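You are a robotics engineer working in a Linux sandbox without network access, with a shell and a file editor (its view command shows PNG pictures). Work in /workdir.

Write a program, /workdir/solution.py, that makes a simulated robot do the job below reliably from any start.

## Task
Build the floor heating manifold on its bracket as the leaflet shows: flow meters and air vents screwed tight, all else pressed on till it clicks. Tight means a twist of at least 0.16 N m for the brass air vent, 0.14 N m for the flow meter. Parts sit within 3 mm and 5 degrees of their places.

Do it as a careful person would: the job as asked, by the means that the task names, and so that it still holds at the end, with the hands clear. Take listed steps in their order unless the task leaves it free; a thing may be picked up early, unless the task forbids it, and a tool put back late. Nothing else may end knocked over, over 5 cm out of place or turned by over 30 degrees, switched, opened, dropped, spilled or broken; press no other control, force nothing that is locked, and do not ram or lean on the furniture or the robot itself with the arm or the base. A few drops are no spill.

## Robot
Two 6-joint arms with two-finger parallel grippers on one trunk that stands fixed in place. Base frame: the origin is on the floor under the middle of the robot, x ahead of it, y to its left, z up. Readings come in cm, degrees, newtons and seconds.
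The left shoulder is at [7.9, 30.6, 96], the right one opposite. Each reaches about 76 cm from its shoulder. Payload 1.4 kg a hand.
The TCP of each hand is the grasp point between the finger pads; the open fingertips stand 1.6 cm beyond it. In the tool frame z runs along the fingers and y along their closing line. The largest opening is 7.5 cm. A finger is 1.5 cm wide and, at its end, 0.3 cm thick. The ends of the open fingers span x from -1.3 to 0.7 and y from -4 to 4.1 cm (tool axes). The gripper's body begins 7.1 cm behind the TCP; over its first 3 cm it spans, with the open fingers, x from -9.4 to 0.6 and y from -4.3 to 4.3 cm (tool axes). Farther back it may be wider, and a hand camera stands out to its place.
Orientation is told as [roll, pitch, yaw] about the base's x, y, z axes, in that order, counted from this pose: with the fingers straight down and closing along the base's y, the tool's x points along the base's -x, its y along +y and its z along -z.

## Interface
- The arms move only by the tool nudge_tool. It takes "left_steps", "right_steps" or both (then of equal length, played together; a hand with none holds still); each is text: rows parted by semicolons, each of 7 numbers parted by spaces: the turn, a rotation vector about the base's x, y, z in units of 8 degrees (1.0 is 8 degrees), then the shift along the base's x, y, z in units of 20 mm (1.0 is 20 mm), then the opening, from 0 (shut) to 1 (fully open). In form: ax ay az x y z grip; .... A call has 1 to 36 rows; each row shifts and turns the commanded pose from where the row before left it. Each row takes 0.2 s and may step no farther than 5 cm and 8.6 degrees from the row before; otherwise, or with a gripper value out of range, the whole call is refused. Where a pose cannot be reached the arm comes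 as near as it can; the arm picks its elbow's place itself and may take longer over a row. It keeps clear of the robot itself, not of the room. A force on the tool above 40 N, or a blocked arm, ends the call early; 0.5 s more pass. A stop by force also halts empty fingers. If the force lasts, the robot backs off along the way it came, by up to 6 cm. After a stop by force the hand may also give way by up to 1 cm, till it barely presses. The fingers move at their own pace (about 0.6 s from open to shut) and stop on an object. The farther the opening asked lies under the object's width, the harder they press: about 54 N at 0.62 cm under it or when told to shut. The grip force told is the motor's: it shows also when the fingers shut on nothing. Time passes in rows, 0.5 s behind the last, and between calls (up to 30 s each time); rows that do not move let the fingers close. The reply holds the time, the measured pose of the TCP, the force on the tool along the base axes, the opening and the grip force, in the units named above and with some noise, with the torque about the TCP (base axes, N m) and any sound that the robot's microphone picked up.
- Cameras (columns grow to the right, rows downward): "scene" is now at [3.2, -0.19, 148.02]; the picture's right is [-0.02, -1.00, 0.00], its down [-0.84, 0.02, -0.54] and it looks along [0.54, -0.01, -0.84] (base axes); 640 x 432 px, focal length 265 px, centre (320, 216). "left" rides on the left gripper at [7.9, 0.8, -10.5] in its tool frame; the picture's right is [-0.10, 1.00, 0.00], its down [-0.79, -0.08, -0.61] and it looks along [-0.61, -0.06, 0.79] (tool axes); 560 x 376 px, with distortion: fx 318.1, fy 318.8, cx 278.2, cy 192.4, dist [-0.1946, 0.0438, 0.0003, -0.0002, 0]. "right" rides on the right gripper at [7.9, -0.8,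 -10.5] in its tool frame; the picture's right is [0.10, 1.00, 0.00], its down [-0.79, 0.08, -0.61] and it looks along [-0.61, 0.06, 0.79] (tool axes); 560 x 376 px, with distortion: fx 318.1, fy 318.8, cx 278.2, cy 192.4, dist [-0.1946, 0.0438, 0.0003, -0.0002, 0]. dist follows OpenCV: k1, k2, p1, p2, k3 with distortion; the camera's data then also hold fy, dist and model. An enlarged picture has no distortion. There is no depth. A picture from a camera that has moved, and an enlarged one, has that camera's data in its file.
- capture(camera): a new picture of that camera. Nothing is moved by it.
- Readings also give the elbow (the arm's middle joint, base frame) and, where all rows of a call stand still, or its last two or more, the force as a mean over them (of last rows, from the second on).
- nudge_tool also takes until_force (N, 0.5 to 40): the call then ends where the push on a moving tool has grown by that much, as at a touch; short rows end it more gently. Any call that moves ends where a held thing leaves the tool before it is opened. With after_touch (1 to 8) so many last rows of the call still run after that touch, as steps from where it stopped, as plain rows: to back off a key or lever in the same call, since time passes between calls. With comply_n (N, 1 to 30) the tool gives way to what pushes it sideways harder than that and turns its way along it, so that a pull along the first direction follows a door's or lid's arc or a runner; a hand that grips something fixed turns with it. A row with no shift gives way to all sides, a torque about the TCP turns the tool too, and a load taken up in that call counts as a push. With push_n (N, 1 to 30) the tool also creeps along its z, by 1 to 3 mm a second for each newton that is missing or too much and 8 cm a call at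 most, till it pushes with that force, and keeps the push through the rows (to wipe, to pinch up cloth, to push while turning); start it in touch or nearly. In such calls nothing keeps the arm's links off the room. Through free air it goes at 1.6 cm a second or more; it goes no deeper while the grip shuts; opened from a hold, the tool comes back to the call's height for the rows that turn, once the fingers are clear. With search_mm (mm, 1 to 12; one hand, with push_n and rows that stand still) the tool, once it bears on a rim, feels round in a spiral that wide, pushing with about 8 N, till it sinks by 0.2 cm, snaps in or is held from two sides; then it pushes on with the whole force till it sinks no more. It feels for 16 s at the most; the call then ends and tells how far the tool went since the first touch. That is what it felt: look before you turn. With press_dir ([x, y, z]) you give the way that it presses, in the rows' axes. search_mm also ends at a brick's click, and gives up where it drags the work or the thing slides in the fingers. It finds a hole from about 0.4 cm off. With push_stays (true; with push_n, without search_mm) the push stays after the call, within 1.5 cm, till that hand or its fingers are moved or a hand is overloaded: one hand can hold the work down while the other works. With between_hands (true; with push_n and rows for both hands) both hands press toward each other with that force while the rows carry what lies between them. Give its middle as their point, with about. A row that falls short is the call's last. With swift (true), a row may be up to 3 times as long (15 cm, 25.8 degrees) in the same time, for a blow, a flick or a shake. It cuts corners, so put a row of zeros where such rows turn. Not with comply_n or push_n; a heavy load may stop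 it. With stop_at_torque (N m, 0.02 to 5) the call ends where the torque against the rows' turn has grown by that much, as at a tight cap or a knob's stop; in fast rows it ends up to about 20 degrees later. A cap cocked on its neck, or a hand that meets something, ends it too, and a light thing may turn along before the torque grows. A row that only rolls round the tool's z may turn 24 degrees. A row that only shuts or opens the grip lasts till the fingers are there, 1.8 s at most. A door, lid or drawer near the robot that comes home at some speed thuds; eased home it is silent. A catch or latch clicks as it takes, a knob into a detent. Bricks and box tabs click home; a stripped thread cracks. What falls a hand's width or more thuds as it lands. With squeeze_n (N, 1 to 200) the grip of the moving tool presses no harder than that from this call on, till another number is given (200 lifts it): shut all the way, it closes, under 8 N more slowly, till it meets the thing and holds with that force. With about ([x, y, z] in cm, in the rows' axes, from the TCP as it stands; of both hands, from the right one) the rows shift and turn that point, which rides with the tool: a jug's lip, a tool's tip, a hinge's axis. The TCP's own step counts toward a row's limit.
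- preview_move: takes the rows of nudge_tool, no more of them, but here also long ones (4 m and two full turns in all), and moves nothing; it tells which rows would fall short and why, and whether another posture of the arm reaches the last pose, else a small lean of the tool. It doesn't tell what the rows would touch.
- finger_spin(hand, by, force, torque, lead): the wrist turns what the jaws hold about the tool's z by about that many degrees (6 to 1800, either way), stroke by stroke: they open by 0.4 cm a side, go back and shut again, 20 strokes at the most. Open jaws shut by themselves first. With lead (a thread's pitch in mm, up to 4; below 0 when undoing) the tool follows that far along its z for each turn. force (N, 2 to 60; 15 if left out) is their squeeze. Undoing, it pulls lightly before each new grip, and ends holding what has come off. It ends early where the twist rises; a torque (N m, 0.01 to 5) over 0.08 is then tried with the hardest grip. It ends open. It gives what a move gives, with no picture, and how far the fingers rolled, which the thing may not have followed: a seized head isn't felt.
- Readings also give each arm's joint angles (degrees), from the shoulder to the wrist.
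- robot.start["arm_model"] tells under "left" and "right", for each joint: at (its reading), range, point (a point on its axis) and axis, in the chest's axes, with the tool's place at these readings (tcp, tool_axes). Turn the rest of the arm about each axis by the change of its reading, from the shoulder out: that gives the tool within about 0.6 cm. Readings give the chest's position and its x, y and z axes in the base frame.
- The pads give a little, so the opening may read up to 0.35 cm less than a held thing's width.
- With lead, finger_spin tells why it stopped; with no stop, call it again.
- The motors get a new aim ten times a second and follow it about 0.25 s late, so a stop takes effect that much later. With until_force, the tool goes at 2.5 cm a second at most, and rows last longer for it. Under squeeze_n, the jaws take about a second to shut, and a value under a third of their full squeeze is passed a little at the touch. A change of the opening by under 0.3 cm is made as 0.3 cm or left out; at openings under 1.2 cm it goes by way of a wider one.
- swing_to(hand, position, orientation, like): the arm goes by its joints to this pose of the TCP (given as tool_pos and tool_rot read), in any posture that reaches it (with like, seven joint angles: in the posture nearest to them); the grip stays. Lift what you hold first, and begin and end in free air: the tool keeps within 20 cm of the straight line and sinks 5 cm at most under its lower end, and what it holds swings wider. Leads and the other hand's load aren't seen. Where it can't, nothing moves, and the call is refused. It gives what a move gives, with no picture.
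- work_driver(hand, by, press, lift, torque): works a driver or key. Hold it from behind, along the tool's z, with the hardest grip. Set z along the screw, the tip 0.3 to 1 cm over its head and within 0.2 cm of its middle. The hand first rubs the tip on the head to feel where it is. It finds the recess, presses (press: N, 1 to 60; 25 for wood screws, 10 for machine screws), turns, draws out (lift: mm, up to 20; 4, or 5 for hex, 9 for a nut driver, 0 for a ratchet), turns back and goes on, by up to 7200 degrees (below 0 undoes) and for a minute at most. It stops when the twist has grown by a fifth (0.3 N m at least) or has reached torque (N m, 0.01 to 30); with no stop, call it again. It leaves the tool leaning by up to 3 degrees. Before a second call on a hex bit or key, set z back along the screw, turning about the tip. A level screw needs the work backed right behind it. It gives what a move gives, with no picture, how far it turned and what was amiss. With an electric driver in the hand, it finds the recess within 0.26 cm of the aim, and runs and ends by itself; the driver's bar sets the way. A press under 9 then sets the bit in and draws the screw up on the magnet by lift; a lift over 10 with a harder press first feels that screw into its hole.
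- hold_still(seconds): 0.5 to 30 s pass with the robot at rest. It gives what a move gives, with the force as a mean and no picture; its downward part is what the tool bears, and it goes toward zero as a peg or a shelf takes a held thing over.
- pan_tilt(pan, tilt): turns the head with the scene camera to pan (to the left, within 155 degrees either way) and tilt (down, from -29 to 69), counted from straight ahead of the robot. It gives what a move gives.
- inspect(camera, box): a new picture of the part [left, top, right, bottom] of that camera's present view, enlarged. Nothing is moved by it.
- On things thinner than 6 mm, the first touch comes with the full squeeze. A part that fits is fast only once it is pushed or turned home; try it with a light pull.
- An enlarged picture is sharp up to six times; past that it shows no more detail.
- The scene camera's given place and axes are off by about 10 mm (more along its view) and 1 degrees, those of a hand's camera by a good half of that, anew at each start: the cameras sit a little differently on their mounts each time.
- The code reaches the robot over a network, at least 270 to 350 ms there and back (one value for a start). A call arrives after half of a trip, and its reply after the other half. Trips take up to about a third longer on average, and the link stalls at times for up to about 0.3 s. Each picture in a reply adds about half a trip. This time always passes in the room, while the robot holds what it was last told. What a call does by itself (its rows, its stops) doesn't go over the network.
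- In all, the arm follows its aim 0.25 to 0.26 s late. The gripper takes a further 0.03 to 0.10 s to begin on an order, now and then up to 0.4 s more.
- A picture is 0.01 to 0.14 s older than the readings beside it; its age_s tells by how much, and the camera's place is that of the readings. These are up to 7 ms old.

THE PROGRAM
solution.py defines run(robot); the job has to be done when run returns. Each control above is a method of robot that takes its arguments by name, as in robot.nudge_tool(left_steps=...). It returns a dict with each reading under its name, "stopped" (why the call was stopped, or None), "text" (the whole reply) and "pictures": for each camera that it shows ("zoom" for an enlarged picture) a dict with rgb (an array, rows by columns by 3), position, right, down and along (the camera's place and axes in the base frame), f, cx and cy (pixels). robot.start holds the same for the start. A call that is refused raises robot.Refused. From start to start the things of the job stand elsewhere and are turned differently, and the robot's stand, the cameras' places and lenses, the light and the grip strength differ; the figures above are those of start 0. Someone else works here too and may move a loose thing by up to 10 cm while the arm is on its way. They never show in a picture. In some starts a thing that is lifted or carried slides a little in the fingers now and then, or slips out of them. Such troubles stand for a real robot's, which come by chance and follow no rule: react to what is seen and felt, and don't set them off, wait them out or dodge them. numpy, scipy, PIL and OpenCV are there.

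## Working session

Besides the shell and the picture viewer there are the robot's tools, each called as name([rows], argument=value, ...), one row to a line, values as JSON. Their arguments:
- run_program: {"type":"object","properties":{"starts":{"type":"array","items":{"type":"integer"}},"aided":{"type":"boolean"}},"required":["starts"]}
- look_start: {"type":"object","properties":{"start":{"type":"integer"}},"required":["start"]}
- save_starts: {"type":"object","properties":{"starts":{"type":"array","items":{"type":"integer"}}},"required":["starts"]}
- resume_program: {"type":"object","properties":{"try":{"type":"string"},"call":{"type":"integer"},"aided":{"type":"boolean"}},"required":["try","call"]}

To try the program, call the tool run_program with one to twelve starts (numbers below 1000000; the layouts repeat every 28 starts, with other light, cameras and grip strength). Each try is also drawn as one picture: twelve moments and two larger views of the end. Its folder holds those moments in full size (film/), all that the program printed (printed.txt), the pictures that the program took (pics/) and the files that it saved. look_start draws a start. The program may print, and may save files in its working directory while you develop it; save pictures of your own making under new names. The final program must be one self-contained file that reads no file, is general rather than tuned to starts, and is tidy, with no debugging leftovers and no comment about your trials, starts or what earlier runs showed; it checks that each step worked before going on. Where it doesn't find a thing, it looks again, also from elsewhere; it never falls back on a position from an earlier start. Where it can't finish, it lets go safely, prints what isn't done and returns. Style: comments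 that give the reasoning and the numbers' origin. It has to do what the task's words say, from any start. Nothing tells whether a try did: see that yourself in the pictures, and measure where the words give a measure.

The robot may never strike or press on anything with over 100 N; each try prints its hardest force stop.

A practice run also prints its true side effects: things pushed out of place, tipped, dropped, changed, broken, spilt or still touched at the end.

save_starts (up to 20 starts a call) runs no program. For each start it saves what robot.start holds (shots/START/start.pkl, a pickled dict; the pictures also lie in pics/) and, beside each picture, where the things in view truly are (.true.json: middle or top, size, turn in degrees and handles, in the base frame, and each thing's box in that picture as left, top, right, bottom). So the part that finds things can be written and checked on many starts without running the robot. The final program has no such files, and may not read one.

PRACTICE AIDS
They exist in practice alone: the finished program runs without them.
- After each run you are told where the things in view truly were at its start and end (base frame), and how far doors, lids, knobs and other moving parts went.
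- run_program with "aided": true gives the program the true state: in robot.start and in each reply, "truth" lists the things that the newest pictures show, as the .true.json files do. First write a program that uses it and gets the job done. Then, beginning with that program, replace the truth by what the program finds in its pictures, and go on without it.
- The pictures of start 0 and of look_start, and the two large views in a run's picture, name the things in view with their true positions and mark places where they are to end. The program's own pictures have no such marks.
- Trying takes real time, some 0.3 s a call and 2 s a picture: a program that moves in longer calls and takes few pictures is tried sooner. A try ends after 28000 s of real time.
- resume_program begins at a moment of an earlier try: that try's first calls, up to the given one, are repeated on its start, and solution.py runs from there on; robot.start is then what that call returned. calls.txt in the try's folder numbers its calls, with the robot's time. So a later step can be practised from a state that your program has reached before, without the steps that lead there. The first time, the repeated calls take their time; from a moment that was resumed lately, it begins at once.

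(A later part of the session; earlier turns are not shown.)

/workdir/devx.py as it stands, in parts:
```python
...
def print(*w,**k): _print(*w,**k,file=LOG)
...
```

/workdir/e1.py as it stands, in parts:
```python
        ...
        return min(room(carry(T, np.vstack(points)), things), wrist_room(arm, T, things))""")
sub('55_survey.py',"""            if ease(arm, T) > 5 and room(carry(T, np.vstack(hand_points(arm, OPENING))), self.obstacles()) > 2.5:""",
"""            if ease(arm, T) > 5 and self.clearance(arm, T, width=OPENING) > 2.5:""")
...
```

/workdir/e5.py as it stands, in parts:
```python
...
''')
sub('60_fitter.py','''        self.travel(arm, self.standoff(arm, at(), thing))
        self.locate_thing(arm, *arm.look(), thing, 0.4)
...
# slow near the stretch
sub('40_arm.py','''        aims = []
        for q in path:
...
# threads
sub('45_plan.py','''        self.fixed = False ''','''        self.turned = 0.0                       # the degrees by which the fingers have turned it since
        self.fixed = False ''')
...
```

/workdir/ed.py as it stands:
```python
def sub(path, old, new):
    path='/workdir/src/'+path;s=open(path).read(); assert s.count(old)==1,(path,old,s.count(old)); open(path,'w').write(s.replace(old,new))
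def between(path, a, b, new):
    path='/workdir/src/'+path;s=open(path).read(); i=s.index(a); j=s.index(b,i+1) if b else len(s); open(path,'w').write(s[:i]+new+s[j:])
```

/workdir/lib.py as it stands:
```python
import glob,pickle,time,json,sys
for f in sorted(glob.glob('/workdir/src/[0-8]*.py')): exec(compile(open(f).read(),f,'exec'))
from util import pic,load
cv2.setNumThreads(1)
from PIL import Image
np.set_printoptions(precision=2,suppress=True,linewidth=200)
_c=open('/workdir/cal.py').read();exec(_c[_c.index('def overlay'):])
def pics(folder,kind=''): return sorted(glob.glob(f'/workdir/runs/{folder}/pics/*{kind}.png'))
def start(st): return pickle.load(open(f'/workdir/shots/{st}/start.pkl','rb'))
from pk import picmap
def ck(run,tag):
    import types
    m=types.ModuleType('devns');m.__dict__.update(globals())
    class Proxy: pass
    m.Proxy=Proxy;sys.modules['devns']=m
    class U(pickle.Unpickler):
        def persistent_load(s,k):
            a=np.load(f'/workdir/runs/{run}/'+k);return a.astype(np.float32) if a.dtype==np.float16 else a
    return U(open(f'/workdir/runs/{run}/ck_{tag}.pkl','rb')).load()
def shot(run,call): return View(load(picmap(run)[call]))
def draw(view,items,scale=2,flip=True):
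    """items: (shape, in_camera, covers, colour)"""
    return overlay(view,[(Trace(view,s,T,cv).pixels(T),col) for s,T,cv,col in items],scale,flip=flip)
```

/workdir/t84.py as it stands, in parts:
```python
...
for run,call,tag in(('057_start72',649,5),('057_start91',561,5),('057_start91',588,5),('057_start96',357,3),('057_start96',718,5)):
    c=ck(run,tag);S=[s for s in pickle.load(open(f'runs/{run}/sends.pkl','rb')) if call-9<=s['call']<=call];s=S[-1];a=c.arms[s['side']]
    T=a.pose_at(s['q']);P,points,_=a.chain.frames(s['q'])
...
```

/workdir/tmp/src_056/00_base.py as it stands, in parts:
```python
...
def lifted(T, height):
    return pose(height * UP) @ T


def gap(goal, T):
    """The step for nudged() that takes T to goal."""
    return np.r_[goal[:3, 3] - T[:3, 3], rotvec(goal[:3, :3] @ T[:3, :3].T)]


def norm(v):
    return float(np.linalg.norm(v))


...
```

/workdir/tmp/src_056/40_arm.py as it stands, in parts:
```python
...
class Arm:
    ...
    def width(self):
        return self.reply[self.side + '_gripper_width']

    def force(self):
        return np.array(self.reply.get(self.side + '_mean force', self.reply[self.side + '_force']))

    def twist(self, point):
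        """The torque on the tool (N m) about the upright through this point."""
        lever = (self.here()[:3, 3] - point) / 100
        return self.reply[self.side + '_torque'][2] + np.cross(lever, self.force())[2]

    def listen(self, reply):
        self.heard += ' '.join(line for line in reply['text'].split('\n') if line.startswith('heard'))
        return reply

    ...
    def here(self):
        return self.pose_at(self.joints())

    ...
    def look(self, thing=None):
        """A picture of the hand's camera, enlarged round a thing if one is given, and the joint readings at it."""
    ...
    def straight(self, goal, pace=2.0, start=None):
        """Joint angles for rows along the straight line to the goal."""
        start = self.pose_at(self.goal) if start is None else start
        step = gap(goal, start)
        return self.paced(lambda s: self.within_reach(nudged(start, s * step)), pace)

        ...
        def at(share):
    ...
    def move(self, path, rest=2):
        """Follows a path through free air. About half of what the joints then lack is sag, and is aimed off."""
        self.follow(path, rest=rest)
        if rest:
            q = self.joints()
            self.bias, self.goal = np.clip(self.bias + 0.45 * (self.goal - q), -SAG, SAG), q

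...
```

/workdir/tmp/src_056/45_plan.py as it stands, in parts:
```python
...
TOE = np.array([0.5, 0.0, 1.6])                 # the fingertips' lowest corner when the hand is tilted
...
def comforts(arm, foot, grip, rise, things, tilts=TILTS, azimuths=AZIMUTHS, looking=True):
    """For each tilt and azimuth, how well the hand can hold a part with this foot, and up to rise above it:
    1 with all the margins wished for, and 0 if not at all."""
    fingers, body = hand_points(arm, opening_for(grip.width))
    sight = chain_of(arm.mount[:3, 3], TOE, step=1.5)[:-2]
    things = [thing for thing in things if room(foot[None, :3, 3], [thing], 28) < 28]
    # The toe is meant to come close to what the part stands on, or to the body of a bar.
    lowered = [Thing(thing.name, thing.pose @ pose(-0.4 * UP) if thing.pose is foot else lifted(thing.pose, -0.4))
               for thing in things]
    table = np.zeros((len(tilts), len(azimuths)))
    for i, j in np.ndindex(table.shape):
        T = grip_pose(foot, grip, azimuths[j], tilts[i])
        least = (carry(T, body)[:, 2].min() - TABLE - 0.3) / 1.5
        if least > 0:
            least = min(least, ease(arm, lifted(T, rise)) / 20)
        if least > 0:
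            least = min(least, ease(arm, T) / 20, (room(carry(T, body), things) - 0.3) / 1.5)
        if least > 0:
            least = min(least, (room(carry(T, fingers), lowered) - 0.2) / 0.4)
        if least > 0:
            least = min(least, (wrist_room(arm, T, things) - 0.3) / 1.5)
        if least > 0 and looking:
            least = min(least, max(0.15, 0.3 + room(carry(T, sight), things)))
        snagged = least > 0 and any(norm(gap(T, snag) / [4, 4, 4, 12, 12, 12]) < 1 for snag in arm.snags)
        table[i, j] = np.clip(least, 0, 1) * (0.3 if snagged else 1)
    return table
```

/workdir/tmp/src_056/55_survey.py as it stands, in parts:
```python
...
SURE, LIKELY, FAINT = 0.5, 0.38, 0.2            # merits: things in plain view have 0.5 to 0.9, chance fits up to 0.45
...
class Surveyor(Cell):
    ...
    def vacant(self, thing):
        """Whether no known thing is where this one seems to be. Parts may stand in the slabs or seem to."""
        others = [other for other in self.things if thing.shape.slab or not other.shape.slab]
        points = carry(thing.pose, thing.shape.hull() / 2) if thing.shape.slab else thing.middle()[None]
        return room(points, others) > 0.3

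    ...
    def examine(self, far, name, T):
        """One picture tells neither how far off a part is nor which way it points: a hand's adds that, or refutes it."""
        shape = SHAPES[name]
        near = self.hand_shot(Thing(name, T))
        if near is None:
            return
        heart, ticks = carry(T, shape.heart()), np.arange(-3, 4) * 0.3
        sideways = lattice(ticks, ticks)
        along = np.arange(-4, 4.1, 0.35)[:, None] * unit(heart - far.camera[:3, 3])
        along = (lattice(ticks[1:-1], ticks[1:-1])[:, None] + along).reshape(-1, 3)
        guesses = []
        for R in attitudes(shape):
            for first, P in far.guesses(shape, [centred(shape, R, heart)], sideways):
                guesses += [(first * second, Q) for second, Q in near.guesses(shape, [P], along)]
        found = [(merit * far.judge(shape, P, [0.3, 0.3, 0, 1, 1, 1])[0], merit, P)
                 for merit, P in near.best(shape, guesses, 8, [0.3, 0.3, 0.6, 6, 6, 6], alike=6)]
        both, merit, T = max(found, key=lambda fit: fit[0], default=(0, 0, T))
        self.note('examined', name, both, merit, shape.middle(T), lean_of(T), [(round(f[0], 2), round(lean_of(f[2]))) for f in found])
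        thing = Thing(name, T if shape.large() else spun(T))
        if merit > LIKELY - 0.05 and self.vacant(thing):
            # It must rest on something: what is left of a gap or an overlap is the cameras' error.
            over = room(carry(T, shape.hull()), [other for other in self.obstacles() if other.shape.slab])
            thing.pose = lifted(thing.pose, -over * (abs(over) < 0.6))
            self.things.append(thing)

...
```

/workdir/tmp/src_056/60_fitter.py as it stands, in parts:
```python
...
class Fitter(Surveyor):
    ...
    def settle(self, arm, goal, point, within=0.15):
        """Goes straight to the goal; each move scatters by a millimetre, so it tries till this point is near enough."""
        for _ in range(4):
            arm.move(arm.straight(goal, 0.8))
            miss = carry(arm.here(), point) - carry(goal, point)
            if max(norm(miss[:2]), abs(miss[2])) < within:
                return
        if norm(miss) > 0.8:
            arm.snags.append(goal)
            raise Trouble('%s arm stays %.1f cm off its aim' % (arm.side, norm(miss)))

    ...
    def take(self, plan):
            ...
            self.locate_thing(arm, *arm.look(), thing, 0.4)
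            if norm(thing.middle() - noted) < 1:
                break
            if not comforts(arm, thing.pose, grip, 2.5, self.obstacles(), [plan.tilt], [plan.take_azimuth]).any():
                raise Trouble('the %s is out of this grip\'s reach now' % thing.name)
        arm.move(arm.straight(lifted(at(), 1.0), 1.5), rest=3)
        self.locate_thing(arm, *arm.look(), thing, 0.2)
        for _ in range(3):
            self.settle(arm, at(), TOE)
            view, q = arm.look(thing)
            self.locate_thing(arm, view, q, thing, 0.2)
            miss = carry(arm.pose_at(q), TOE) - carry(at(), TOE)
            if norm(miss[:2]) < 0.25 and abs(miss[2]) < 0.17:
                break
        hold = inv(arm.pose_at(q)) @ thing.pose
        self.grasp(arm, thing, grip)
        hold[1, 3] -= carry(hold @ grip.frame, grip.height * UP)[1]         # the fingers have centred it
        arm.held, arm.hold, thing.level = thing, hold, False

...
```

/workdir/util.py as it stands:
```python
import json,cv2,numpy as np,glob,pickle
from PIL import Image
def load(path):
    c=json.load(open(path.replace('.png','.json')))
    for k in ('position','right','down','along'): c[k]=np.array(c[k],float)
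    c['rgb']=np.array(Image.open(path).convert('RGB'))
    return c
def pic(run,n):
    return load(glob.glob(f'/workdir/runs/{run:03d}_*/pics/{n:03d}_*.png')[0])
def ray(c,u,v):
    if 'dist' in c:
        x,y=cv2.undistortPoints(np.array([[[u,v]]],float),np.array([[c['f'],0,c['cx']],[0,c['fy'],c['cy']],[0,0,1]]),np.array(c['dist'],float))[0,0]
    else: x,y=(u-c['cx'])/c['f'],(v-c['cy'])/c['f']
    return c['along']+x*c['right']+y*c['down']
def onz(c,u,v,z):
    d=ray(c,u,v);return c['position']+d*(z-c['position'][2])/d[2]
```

View /workdir/runs/057_start97/film.png

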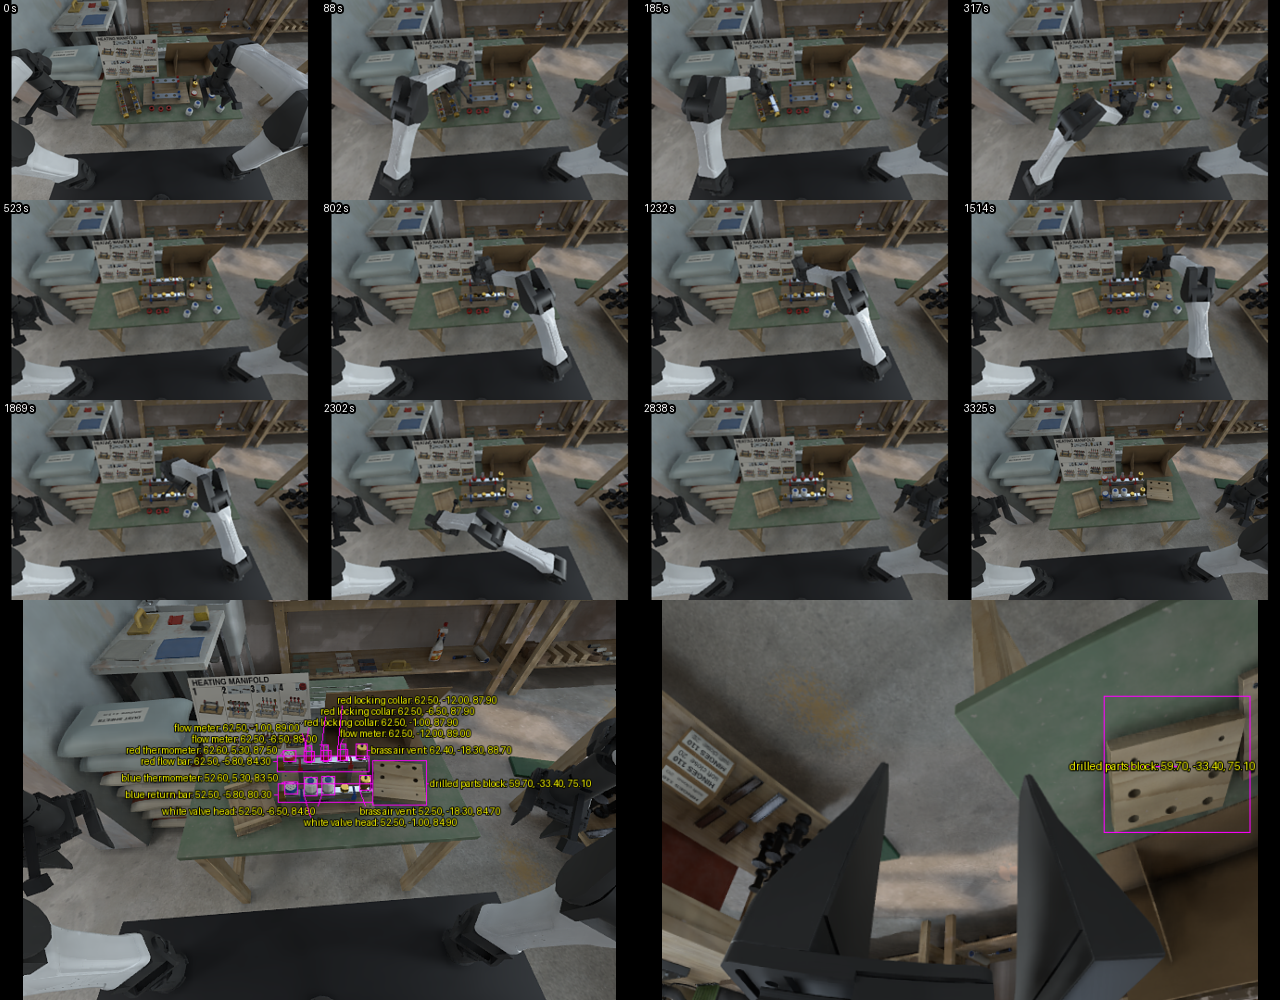

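```bash
cd /workdir; cat > t85.py <<'E'
import glob,re,numpy as np
rows=[]
for f in sorted(glob.glob('runs/057_*/log.txt')):
    pend=[]
    for l in open(f):
        m=re.match(r'\[(\d+) \d+\] examined ([a-z ]+) ([\d.]+) ([\d.]+) \[([^\]]+)\] ([\d.]+)',l)
        if m: pend.append((m[1],m[2],float(m[3]),float(m[4]),np.array(m[5].split(),float),float(m[6])))
        m=re.match(r'   TRUTH ([a-z ]+) (\[.*\]) KNOWN',l)
        if m:
            tr=eval(m[2])
            for p in pend:
                if p[1]==m[1]:
                    d=[(np.linalg.norm((np.array(c)-p[4])*[1,1,.5]),t) for c,t in tr];d=min(d) if d else (99,0)
                    rows.append((f[5:16],*p,d))
            pend=[]
T=[r for r in rows if r[-1][0]<4];F=[r for r in rows if r[-1][0]>=4]
for r in sorted(T,key=lambda r:r[3]): print('T',r[0],r[1],r[2],r[3],r[4],r[5],'lean',round(r[6]),'true',r[-1][1],'d %.1f'%r[-1][0])
print(len(F))
for r in sorted(F,key=lambda r:-r[3])[:25]: print('F',r[0],r[1],r[2],r[3],r[4],r[5],'d %.1f'%r[-1][0])
E
python t85.py
```

```text
T 057_start91 948 blue thermometer 0.18 0.54 [ 58.61 -33.25  74.97] lean 19 true 180 d 4.0
T 057_start97 144 blue bar 0.18 0.42 [55.26 -8.16 79.09] lean 49 true 63 d 1.7
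T 057_start96 1150 valve head 0.2 0.67 [ 58.02 -15.33  77.17] lean 92 true 90 d 1.3
T 057_start96 1116 valve head 0.21 0.66 [ 58.03 -15.35  77.17] lean 92 true 90 d 1.4
T 057_start96 1200 valve head 0.21 0.67 [ 58.05 -15.34  77.16] lean 91 true 90 d 1.4
T 057_start96 1017 valve head 0.22 0.59 [ 39.71 -38.09  76.67] lean 179 true 180 d 1.5
T 057_start93 610 flow meter 0.23 0.38 [ 72.82 -28.49  75.09] lean 98 true 98 d 2.6
T 057_start93 617 flow meter 0.23 0.38 [ 72.75 -28.47  75.1 ] lean 98 true 98 d 2.6
T 057_start96 941 valve head 0.23 0.67 [ 57.98 -15.41  77.23] lean 91 true 90 d 1.4
T 057_start96 1019 valve head 0.24 0.65 [ 58.06 -15.28  77.13] lean 92 true 90 d 1.3
T 057_start96 1060 valve head 0.24 0.4 [ 46.62 -32.93  75.92] lean 91 true 90 d 1.7
T 057_start93 596 flow meter 0.25 0.42 [ 72.86 -28.48  75.06] lean 97 true 98 d 2.6
T 057_start96 1168 valve head 0.25 0.67 [ 58.07 -15.33  77.15] lean 91 true 90 d 1.4
T 057_start96 1223 valve head 0.25 0.68 [ 58.05 -15.33  77.15] lean 92 true 90 d 1.3
T 057_start96 1184 valve head 0.26 0.65 [ 58.11 -15.25  77.08] lean 91 true 90 d 1.3
T 057_start99 401 flow meter 0.26 0.45 [ 42.14 -43.83  75.04] lean 98 true 98 d 1.1
T 057_start96 1102 valve head 0.27 0.71 [ 58.04 -15.38  77.18] lean 91 true 90 d 1.4
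T 057_start96 1134 valve head 0.27 0.68 [ 58.02 -15.39  77.18] lean 92 true 90 d 1.4
T 057_start96 372 flow meter 0.28 0.5 [ 42.07 -11.13  75.28] lean 98 true 98 d 1.5
T 057_start93 344 flow meter 0.29 0.5 [ 71.52 -28.2   75.79] lean 94 true 98 d 1.7
T 057_start93 603 flow meter 0.3 0.52 [ 72.94 -28.46  74.89] lean 96 true 98 d 2.7
T 057_start93 353 flow meter 0.33 0.58 [ 71.58 -28.23  75.75] lean 95 true 98 d 1.8
T 057_start93 582 flow meter 0.33 0.56 [ 72.48 -28.49  75.15] lean 96 true 98 d 2.4
T 057_start96 110 flow meter 0.33 0.51 [ 63.79 -20.57  75.51] lean 95 true 98 d 1.7
T 057_start93 589 flow meter 0.34 0.58 [ 72.5  -28.48  75.15] lean 96 true 98 d 2.4
T 057_start89 606 flow meter 0.36 0.5 [ 70.44 -37.28  75.45] lean 120 true 119 d 1.5
T 057_start93 362 flow meter 0.36 0.61 [ 71.57 -28.2   75.76] lean 94 true 98 d 1.7
T 057_start99 222 flow meter 0.37 0.58 [ 61.01 -35.39  77.41] lean 97 true 98 d 0.9
T 057_start95 943 valve head 0.38 0.62 [ 37.32 -26.74  75.74] lean 89 true 90 d 2.9
T 057_start98 1260 red thermometer 0.39 0.73 [ 57.53 -22.06  75.69] lean 177 true 180 d 1.6
T 057_start99 353 flow meter 0.39 0.57 [ 58.74 -36.21  77.35] lean 96 true 98 d 1.0
T 057_start92 346 flow meter 0.4 0.6 [ 64.04 -23.25  76.92] lean 130 true 134 d 3.1
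T 057_start89 367 flow meter 0.45 0.61 [ 69.39 -36.53  76.18] lean 119 true 119 d 2.2
T 057_start89 219 flow meter 0.46 0.71 [ 63.51 -25.    79.63] lean 4 true 0 d 2.6
T 057_start89 599 flow meter 0.46 0.63 [ 69.36 -36.57  76.18] lean 119 true 119 d 2.2
T 057_start92 355 flow meter 0.47 0.69 [ 64.19 -23.24  76.8 ] lean 133 true 134 d 3.0
T 057_start95 1350 blue thermometer 0.47 0.73 [ 51.69 -40.72  78.19] lean 93 true 90 d 2.8
T 057_start97 238 flow meter 0.47 0.67 [ 61.77 -35.6   77.32] lean 99 true 98 d 1.5
T 057_start94 816 valve head 0.48 0.69 [ 38.26 -20.99  75.92] lean 91 true 91 d 1.1
T 057_start89 358 flow meter 0.49 0.66 [ 69.43 -36.49  76.15] lean 119 true 119 d 2.2
T 057_start99 776 collar 0.49 0.68 [43.67  3.31 75.5 ] lean 93 true 90 d 1.3
T 057_start89 639 flow meter 0.5 0.66 [ 68.55 -36.45  76.7 ] lean 120 true 119 d 3.1
T 057_start95 1282 red thermometer 0.52 0.73 [ 55.88 -23.99  77.03] lean 160 true 159 d 2.7
T 057_start89 613 flow meter 0.53 0.71 [ 68.97 -36.64  76.4 ] lean 119 true 119 d 2.6
T 057_start90 109 flow meter 0.54 0.71 [ 70.11 -29.1   78.44] lean 2 true 0 d 2.0
T 057_start97 618 air vent 0.54 0.77 [ 60.95 -33.    77.83] lean 90 true 90 d 1.5
T 057_start72 892 collar 0.55 0.7 [42.6  -2.19 75.48] lean 91 true 90 d 1.3
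T 057_start93 1117 blue thermometer 0.55 0.74 [ 54.9  -33.27  77.88] lean 178 true 180 d 2.0
T 057_start72 372 flow meter 0.56 0.74 [ 67.64 -24.6   78.39] lean 4 true 0 d 1.1
T 057_start90 574 air vent 0.57 0.73 [ 62.58 -23.52  78.27] lean 1 true 0 d 1.7
T 057_start93 485 air vent 0.57 0.74 [ 62.89 -38.    79.14] lean 1 true 0 d 2.2
T 057_start93 643 collar 0.57 0.68 [43.65 11.91 75.61] lean 89 true 90 d 2.6
T 057_start96 615 air vent 0.57 0.72 [ 59.71 -36.51  77.87] lean 90 true 90 d 1.8
T 057_start89 701 collar 0.6 0.73 [43.18  4.77 75.77] lean 91 true 90 d 2.1
T 057_start99 951 valve head 0.6 0.78 [ 43.84 -25.23  76.69] lean 1 true 0 d 1.0
T 057_start92 515 air vent 0.61 0.74 [ 61.09 -48.34  75.52] lean 92 true 90 d 3.5
T 057_start91 955 blue thermometer 0.62 0.79 [ 58.15 -33.26  77.87] lean 178 true 180 d 3.3
T 057_start96 730 air vent 0.62 0.73 [ 40.38 -35.64  75.7 ] lean 89 true 90 d 1.4
T 057_start94 472 air vent 0.63 0.76 [ 55.19 -19.56  75.43] lean 92 true 90 d 1.2
T 057_start96 636 air vent 0.63 0.79 [ 60.86 -37.29  77.89] lean 89 true 90 d 1.5
T 057_start96 711 air vent 0.63 0.73 [ 40.56 -35.85  75.36] lean 91 true 90 d 1.7
T 057_start96 1245 red thermometer 0.64 0.89 [ 55.27 -28.36  77.56] lean 48 true 48 d 1.5
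T 057_start72 662 air vent 0.65 0.81 [ 41.84 -43.86  75.47] lean 90 true 90 d 1.0
T 057_start90 828 collar 0.65 0.73 [42.82  2.9  74.68] lean 3 true 0 d 1.9
T 057_start99 531 air vent 0.66 0.8 [ 55.94 -40.46  78.32] lean 65 true 65 d 0.9
T 057_start91 535 air vent 0.67 0.81 [ 60.15 -31.63  77.83] lean 90 true 90 d 3.4
T 057_start92 752 collar 0.67 0.74 [41.2   5.46 74.62] lean 3 true 0 d 3.2
T 057_start92 833 collar 0.7 0.78 [43.95 -2.86 74.69] lean 3 true 0 d 3.2
T 057_start72 772 collar 0.71 0.8 [40.48 -0.15 74.62] lean 3 true 0 d 1.0
T 057_start91 600 air vent 0.71 0.8 [ 43.87 -25.42  75.56] lean 90 true 90 d 3.3
T 057_start72 508 air vent 0.72 0.83 [ 56.05 -34.8   78.49] lean 59 true 60 d 0.5
T 057_start91 574 air vent 0.72 0.82 [ 44.16 -25.51  75.4 ] lean 91 true 90 d 3.5
T 057_start95 838 collar 0.72 0.82 [42.72 -1.62 74.53] lean 3 true 0 d 2.4
T 057_start95 840 collar 0.72 0.84 [42.43 -9.43 74.71] lean 3 true 0 d 2.5
T 057_start97 854 collar 0.72 0.84 [45.53 -2.11 75.71] lean 49 true 50 d 1.4
T 057_start95 852 collar 0.74 0.84 [42.66 -1.68 74.61] lean 3 true 0 d 2.4
T 057_start97 935 collar 0.75 0.84 [42.71  0.14 74.63] lean 179 true 180 d 1.3
T 057_start99 837 collar 0.75 0.85 [ 40.82 -17.2   74.44] lean 180 true 180 d 1.3
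T 057_start97 1224 red thermometer 0.76 0.88 [ 54.4  -28.34  77.34] lean 34 true 34 d 1.5
T 057_start93 1056 red thermometer 0.77 0.88 [ 52.18 -26.34  77.24] lean 31 true 31 d 2.0
T 057_start95 850 collar 0.78 0.88 [36.38 -5.81 74.52] lean 3 true 0 d 2.6
T 057_start97 1312 blue thermometer 0.79 0.86 [ 52.77 -39.35  77.91] lean 1 true 0 d 1.4
T 057_start97 1253 red thermometer 0.86 0.92 [ 54.78 -27.67  75.9 ] lean 2 true 0 d 1.4
485
F 057_start72 798 collar 0.67 0.78 [42.57 -1.72 74.67] d 99.0
F 057_start92 1062 valve head 0.16 0.4 [76.82 17.2  75.72] d 28.0
F 057_start92 1104 valve head 0.16 0.38 [77.45 16.74 75.41] d 28.4
F 057_start92 978 valve head 0.15 0.37 [75.56 17.4  76.13] d 27.0
F 057_start89 923 valve head 0.13 0.32 [74.44 12.79 75.32] d 24.1
F 057_start89 1035 valve head 0.13 0.35 [74.58 12.63 75.32] d 24.2
F 057_start92 980 valve head 0.13 0.37 [74.84 12.49 75.64] d 24.3
F 057_start92 1074 valve head 0.13 0.33 [74.94 10.28 75.26] d 23.8
F 057_start92 1106 valve head 0.13 0.34 [74.35 12.87 76.26] d 24.0
F 057_start95 1139 valve head 0.13 0.29 [73.19 12.15 75.19] d 29.3
F 057_start89 582 flow meter 0.12 0.51 [ 66.03 -37.14  78.13] d 5.7
F 057_start92 953 valve head 0.12 0.32 [70.99 19.   77.99] d 24.1
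F 057_start92 963 valve head 0.12 0.33 [87.38 23.42 75.74] d 40.2
F 057_start92 990 valve head 0.12 0.32 [73.86 12.18 76.  ] d 23.3
F 057_start92 1016 valve head 0.12 0.31 [74.3  17.55 76.14] d 26.0
F 057_start92 1026 valve head 0.12 0.4 [85.81 22.76 75.99] d 38.5
F 057_start92 1036 valve head 0.12 0.33 [76.08  9.14 75.09] d 24.6
F 057_start92 1090 valve head 0.12 0.34 [74.36 11.36 75.54] d 23.5
F 057_start95 1083 valve head 0.12 0.31 [ 67.74 -55.61  77.51] d 53.2
F 057_start98 1003 valve head 0.12 0.32 [73.8   8.93 77.54] d 22.2
F 057_start98 1047 valve head 0.12 0.32 [76.26  8.61 76.33] d 24.6
F 057_start98 1097 valve head 0.12 0.32 [74.91 10.16 76.42] d 23.6
F 057_start89 1007 valve head 0.11 0.32 [73.11 13.8  76.1 ] d 23.2
F 057_start90 1220 valve head 0.11 0.31 [80.09 41.74 74.64] d 99.0
F 057_start92 951 valve head 0.11 0.32 [74.82 11.16 75.14] d 23.9
```

```bash
cd /workdir; cat > t86.py <<'E'
from lib import *
import collections
D=collections.defaultdict(list)
for r in sorted(glob.glob('runs/05[167]_*')):
    if '056_start72' in r: continue
    for s in pickle.load(open(r+'/sends.pkl','rb')):
        c=[x for x in s['caller'] if not x.startswith('_')]
        if 'settle' in c:
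            D[c[c.index('settle')-1]].append((s['force'][2],norm(s['force']),r[5:],s['call'],s['held']))
for k,v in D.items():
    f=np.array([x[:2] for x in v]);print(k,len(v),'Fz',np.percentile(f[:,0],[1,50,90,97,99,100]).round(1),'|F|',np.percentile(f[:,1],[50,90,97,99,100]).round(1))
    print('   ',[(round(x[0]),x[2],x[3]) for x in v if x[0]>10][:60])
E
python t86.py | cut -c1-1800
```

```text
take 915 Fz [-1.6  0.8  7.7 26.3 31.2 35. ] |F| [ 1.5  8.9 29.  35.2 39.4]
    [(12, '057_start72', 636), (15, '057_start72', 637), (18, '057_start72', 638), (22, '057_start72', 639), (24, '057_start72', 641), (26, '057_start72', 642), (29, '057_start72', 643), (30, '057_start72', 644), (30, '057_start72', 646), (31, '057_start72', 647), (32, '057_start72', 648), (32, '057_start72', 649), (10, '057_start72', 667), (17, '057_start72', 668), (19, '057_start72', 669), (20, '057_start72', 670), (13, '057_start72', 672), (13, '057_start91', 558), (19, '057_start91', 559), (20, '057_start91', 560), (22, '057_start91', 561), (11, '057_start91', 579), (15, '057_start91', 580), (19, '057_start91', 581), (13, '057_start91', 583), (23, '057_start91', 584), (27, '057_start91', 585), (28, '057_start91', 587), (31, '057_start91', 588), (14, '057_start91', 589), (11, '057_start94', 593), (17, '057_start94', 594), (15, '057_start94', 595), (20, '057_start94', 597), (24, '057_start94', 598), (26, '057_start94', 599), (31, '057_start94', 600), (25, '057_start94', 602), (33, '057_start94', 603), (33, '057_start94', 604), (34, '057_start94', 605), (11, '057_start96', 347), (15, '057_start96', 349), (17, '057_start96', 350), (19, '057_start96', 351), (20, '057_start96', 352), (22, '057_start96', 354), (24, '057_start96', 355), (25, '057_start96', 356), (27, '057_start96', 357), (12, '057_start96',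 384), (12, '057_start96', 385), (12, '057_start96', 386), (13, '057_start96', 387), (14, '057_start96', 389), (15, '057_start96', 390), (17, '057_start96', 391), (18, '057_start96', 392), (12, '057_start96', 665), (17, '057_start96', 666)]
align 1373 Fz [-6.6 -0.5  0.5  0.8  0.9  8.1] |F| [ 2.2  5.5  7.3  8.3 13. ]
    []
turn 1765 Fz [-0.7  0.1  0.5  0.8  1.  21.8] |F| [ 3.5  4.3  4.6  4.8 37.9]
    [(11, '051_start73', 640), (18, '051_start73', 641), (22, '051_start73', 642)]
```

```bash
cd /workdir; cat > e7.py <<'E'
from ed import *
sub('60_fitter.py','''            if max(norm(miss[:2]), abs(miss[2])) < within:
                return
''','''            if max(norm(miss[:2]), abs(miss[2])) < within or arm.bears():
                break
''')
sub('60_fitter.py','''            self.settle(arm, at(), TOE)
            view, q = arm.look(thing)
''','''            self.settle(arm, at(), TOE)
            grounded = arm.bears()              # a fingertip is on the table: it can get no lower
            if grounded:
                arm.move(arm.straight(lifted(arm.here(), 0.2)))
            view, q = arm.look(thing)
''')
sub('60_fitter.py','''            if norm(miss[:2]) < 0.25 and abs(miss[2]) < 0.17:
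''','''            if norm(miss[:2]) < 0.25 and (grounded or abs(miss[2]) < 0.17):
''')
sub('40_arm.py','''    def twist(self, point):''','''    def bears(self):
        """Whether the hand rests on something: the joints' friction feigns less upward force than this."""
        return self.force()[2] > 8

    def twist(self, point):''')
sub('45_plan.py','''        snagged = least > 0 and any(norm(gap(T, snag) / [4, 4, 4, 12, 12, 12]) < 1 for snag in arm.snags)
        table[i, j] = np.clip(least, 0, 1) * (0.3 if snagged else 1)
''','''        if least > 0:                           # a pose that has led to a stop is tried once more at the most
            snags = sum(norm(gap(T, snag) / [4, 4, 4, 12, 12, 12]) < 1 for snag in arm.snags)
            table[i, j] = min(least, 1) * max(1 - 0.7 * snags, 0)
''')
sub('55_survey.py','''        if merit > LIKELY - 0.05 and self.vacant(thing):''','''        # The leaflet's drawings fit about half as well as a part in each picture, and a quarter as well in both.
        if merit > LIKELY - 0.05 and (both > 0.17 or merit > SURE + 0.05) and self.vacant(thing):''')
E
python e7.py; grep -n "def settle" -A12 src/60_fitter.py; grep -n "twist(" src/*.py; grep -h "snag\|blocked\|passed its limit" runs/047_*/log.txt runs/051_*/log.txt runs/056_start{56,60,73}/log.txt | grep -v SAID | cut -c1-120 | sort | uniq -c
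```

```text
84:    def settle(self, arm, goal, point, within=0.15):
85-        """Goes straight to the goal; each move scatters by a millimetre, so it tries till this point is near enough."""
86-        for _ in range(4):
87-            arm.move(arm.straight(goal, 0.8))
88-            miss = carry(arm.here(), point) - carry(goal, point)
89-            if max(norm(miss[:2]), abs(miss[2])) < within or arm.bears():
90-                break
91-        if norm(miss) > 0.8:
92-            arm.snags.append(goal)
93-            raise Trouble('%s arm stays %.1f cm off its aim' % (arm.side, norm(miss)))
94-
95-    def grasp(self, arm, thing, grip):
96-        arm.hand(0, grip.squeeze)
src/40_arm.py:62:    def twist(self, point):
src/60_fitter.py:308:        self.note('  turned', first - reached, stopped, arm.twist(foot[:3, 3]), arm.width())
      1 collar, right meter: right arm stopped in row 32 (right hand): the arm was blocked; the commanded pose is now the measur
      1 flow meter, middle socket: right arm stopped in row 6 (right hand): the force on the tool passed its limit at 40 N (the 
      2 flow meter, right socket: right arm stopped in row 9 (right hand): the force on the tool passed its limit at 40 N (the r
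      1 red thermometer, red bar: left arm stopped in row 4 (left hand): the force on the tool passed its limit at 47 N (the rea
      1 red thermometer, red bar: left arm stopped in row 4 (left hand): the force on the tool passed its limit at 51 N (the rea
      1 red thermometer, red bar: left arm stopped in row 4 (left hand): the force on the tool passed its limit at 52 N (the rea
```

```bash
cd /workdir; cat > e8.py <<'E'
from ed import *
sub('45_plan.py','''        if least > 0:                           # a pose that has led to a stop is tried once more at the most
''','''        if least > 0:                           # a pose that has led to stops is shunned more and more
''')
sub('45_plan.py','''min(least, 1) * max(1 - 0.7 * snags, 0)''','''min(least, 1) * 0.3 ** snags * (snags < 3)''')
between('40_arm.py','    def twist(self','    def listen(','')
sub('60_fitter.py',"stopped, arm.twist(foot[:3, 3]), arm.width())","stopped, arm.reply[arm.side + '_torque'], arm.width())")
E
python e8.py; cp tmp/exp_full.py exp.py; ./mk.sh
```

```text
(no output)
```

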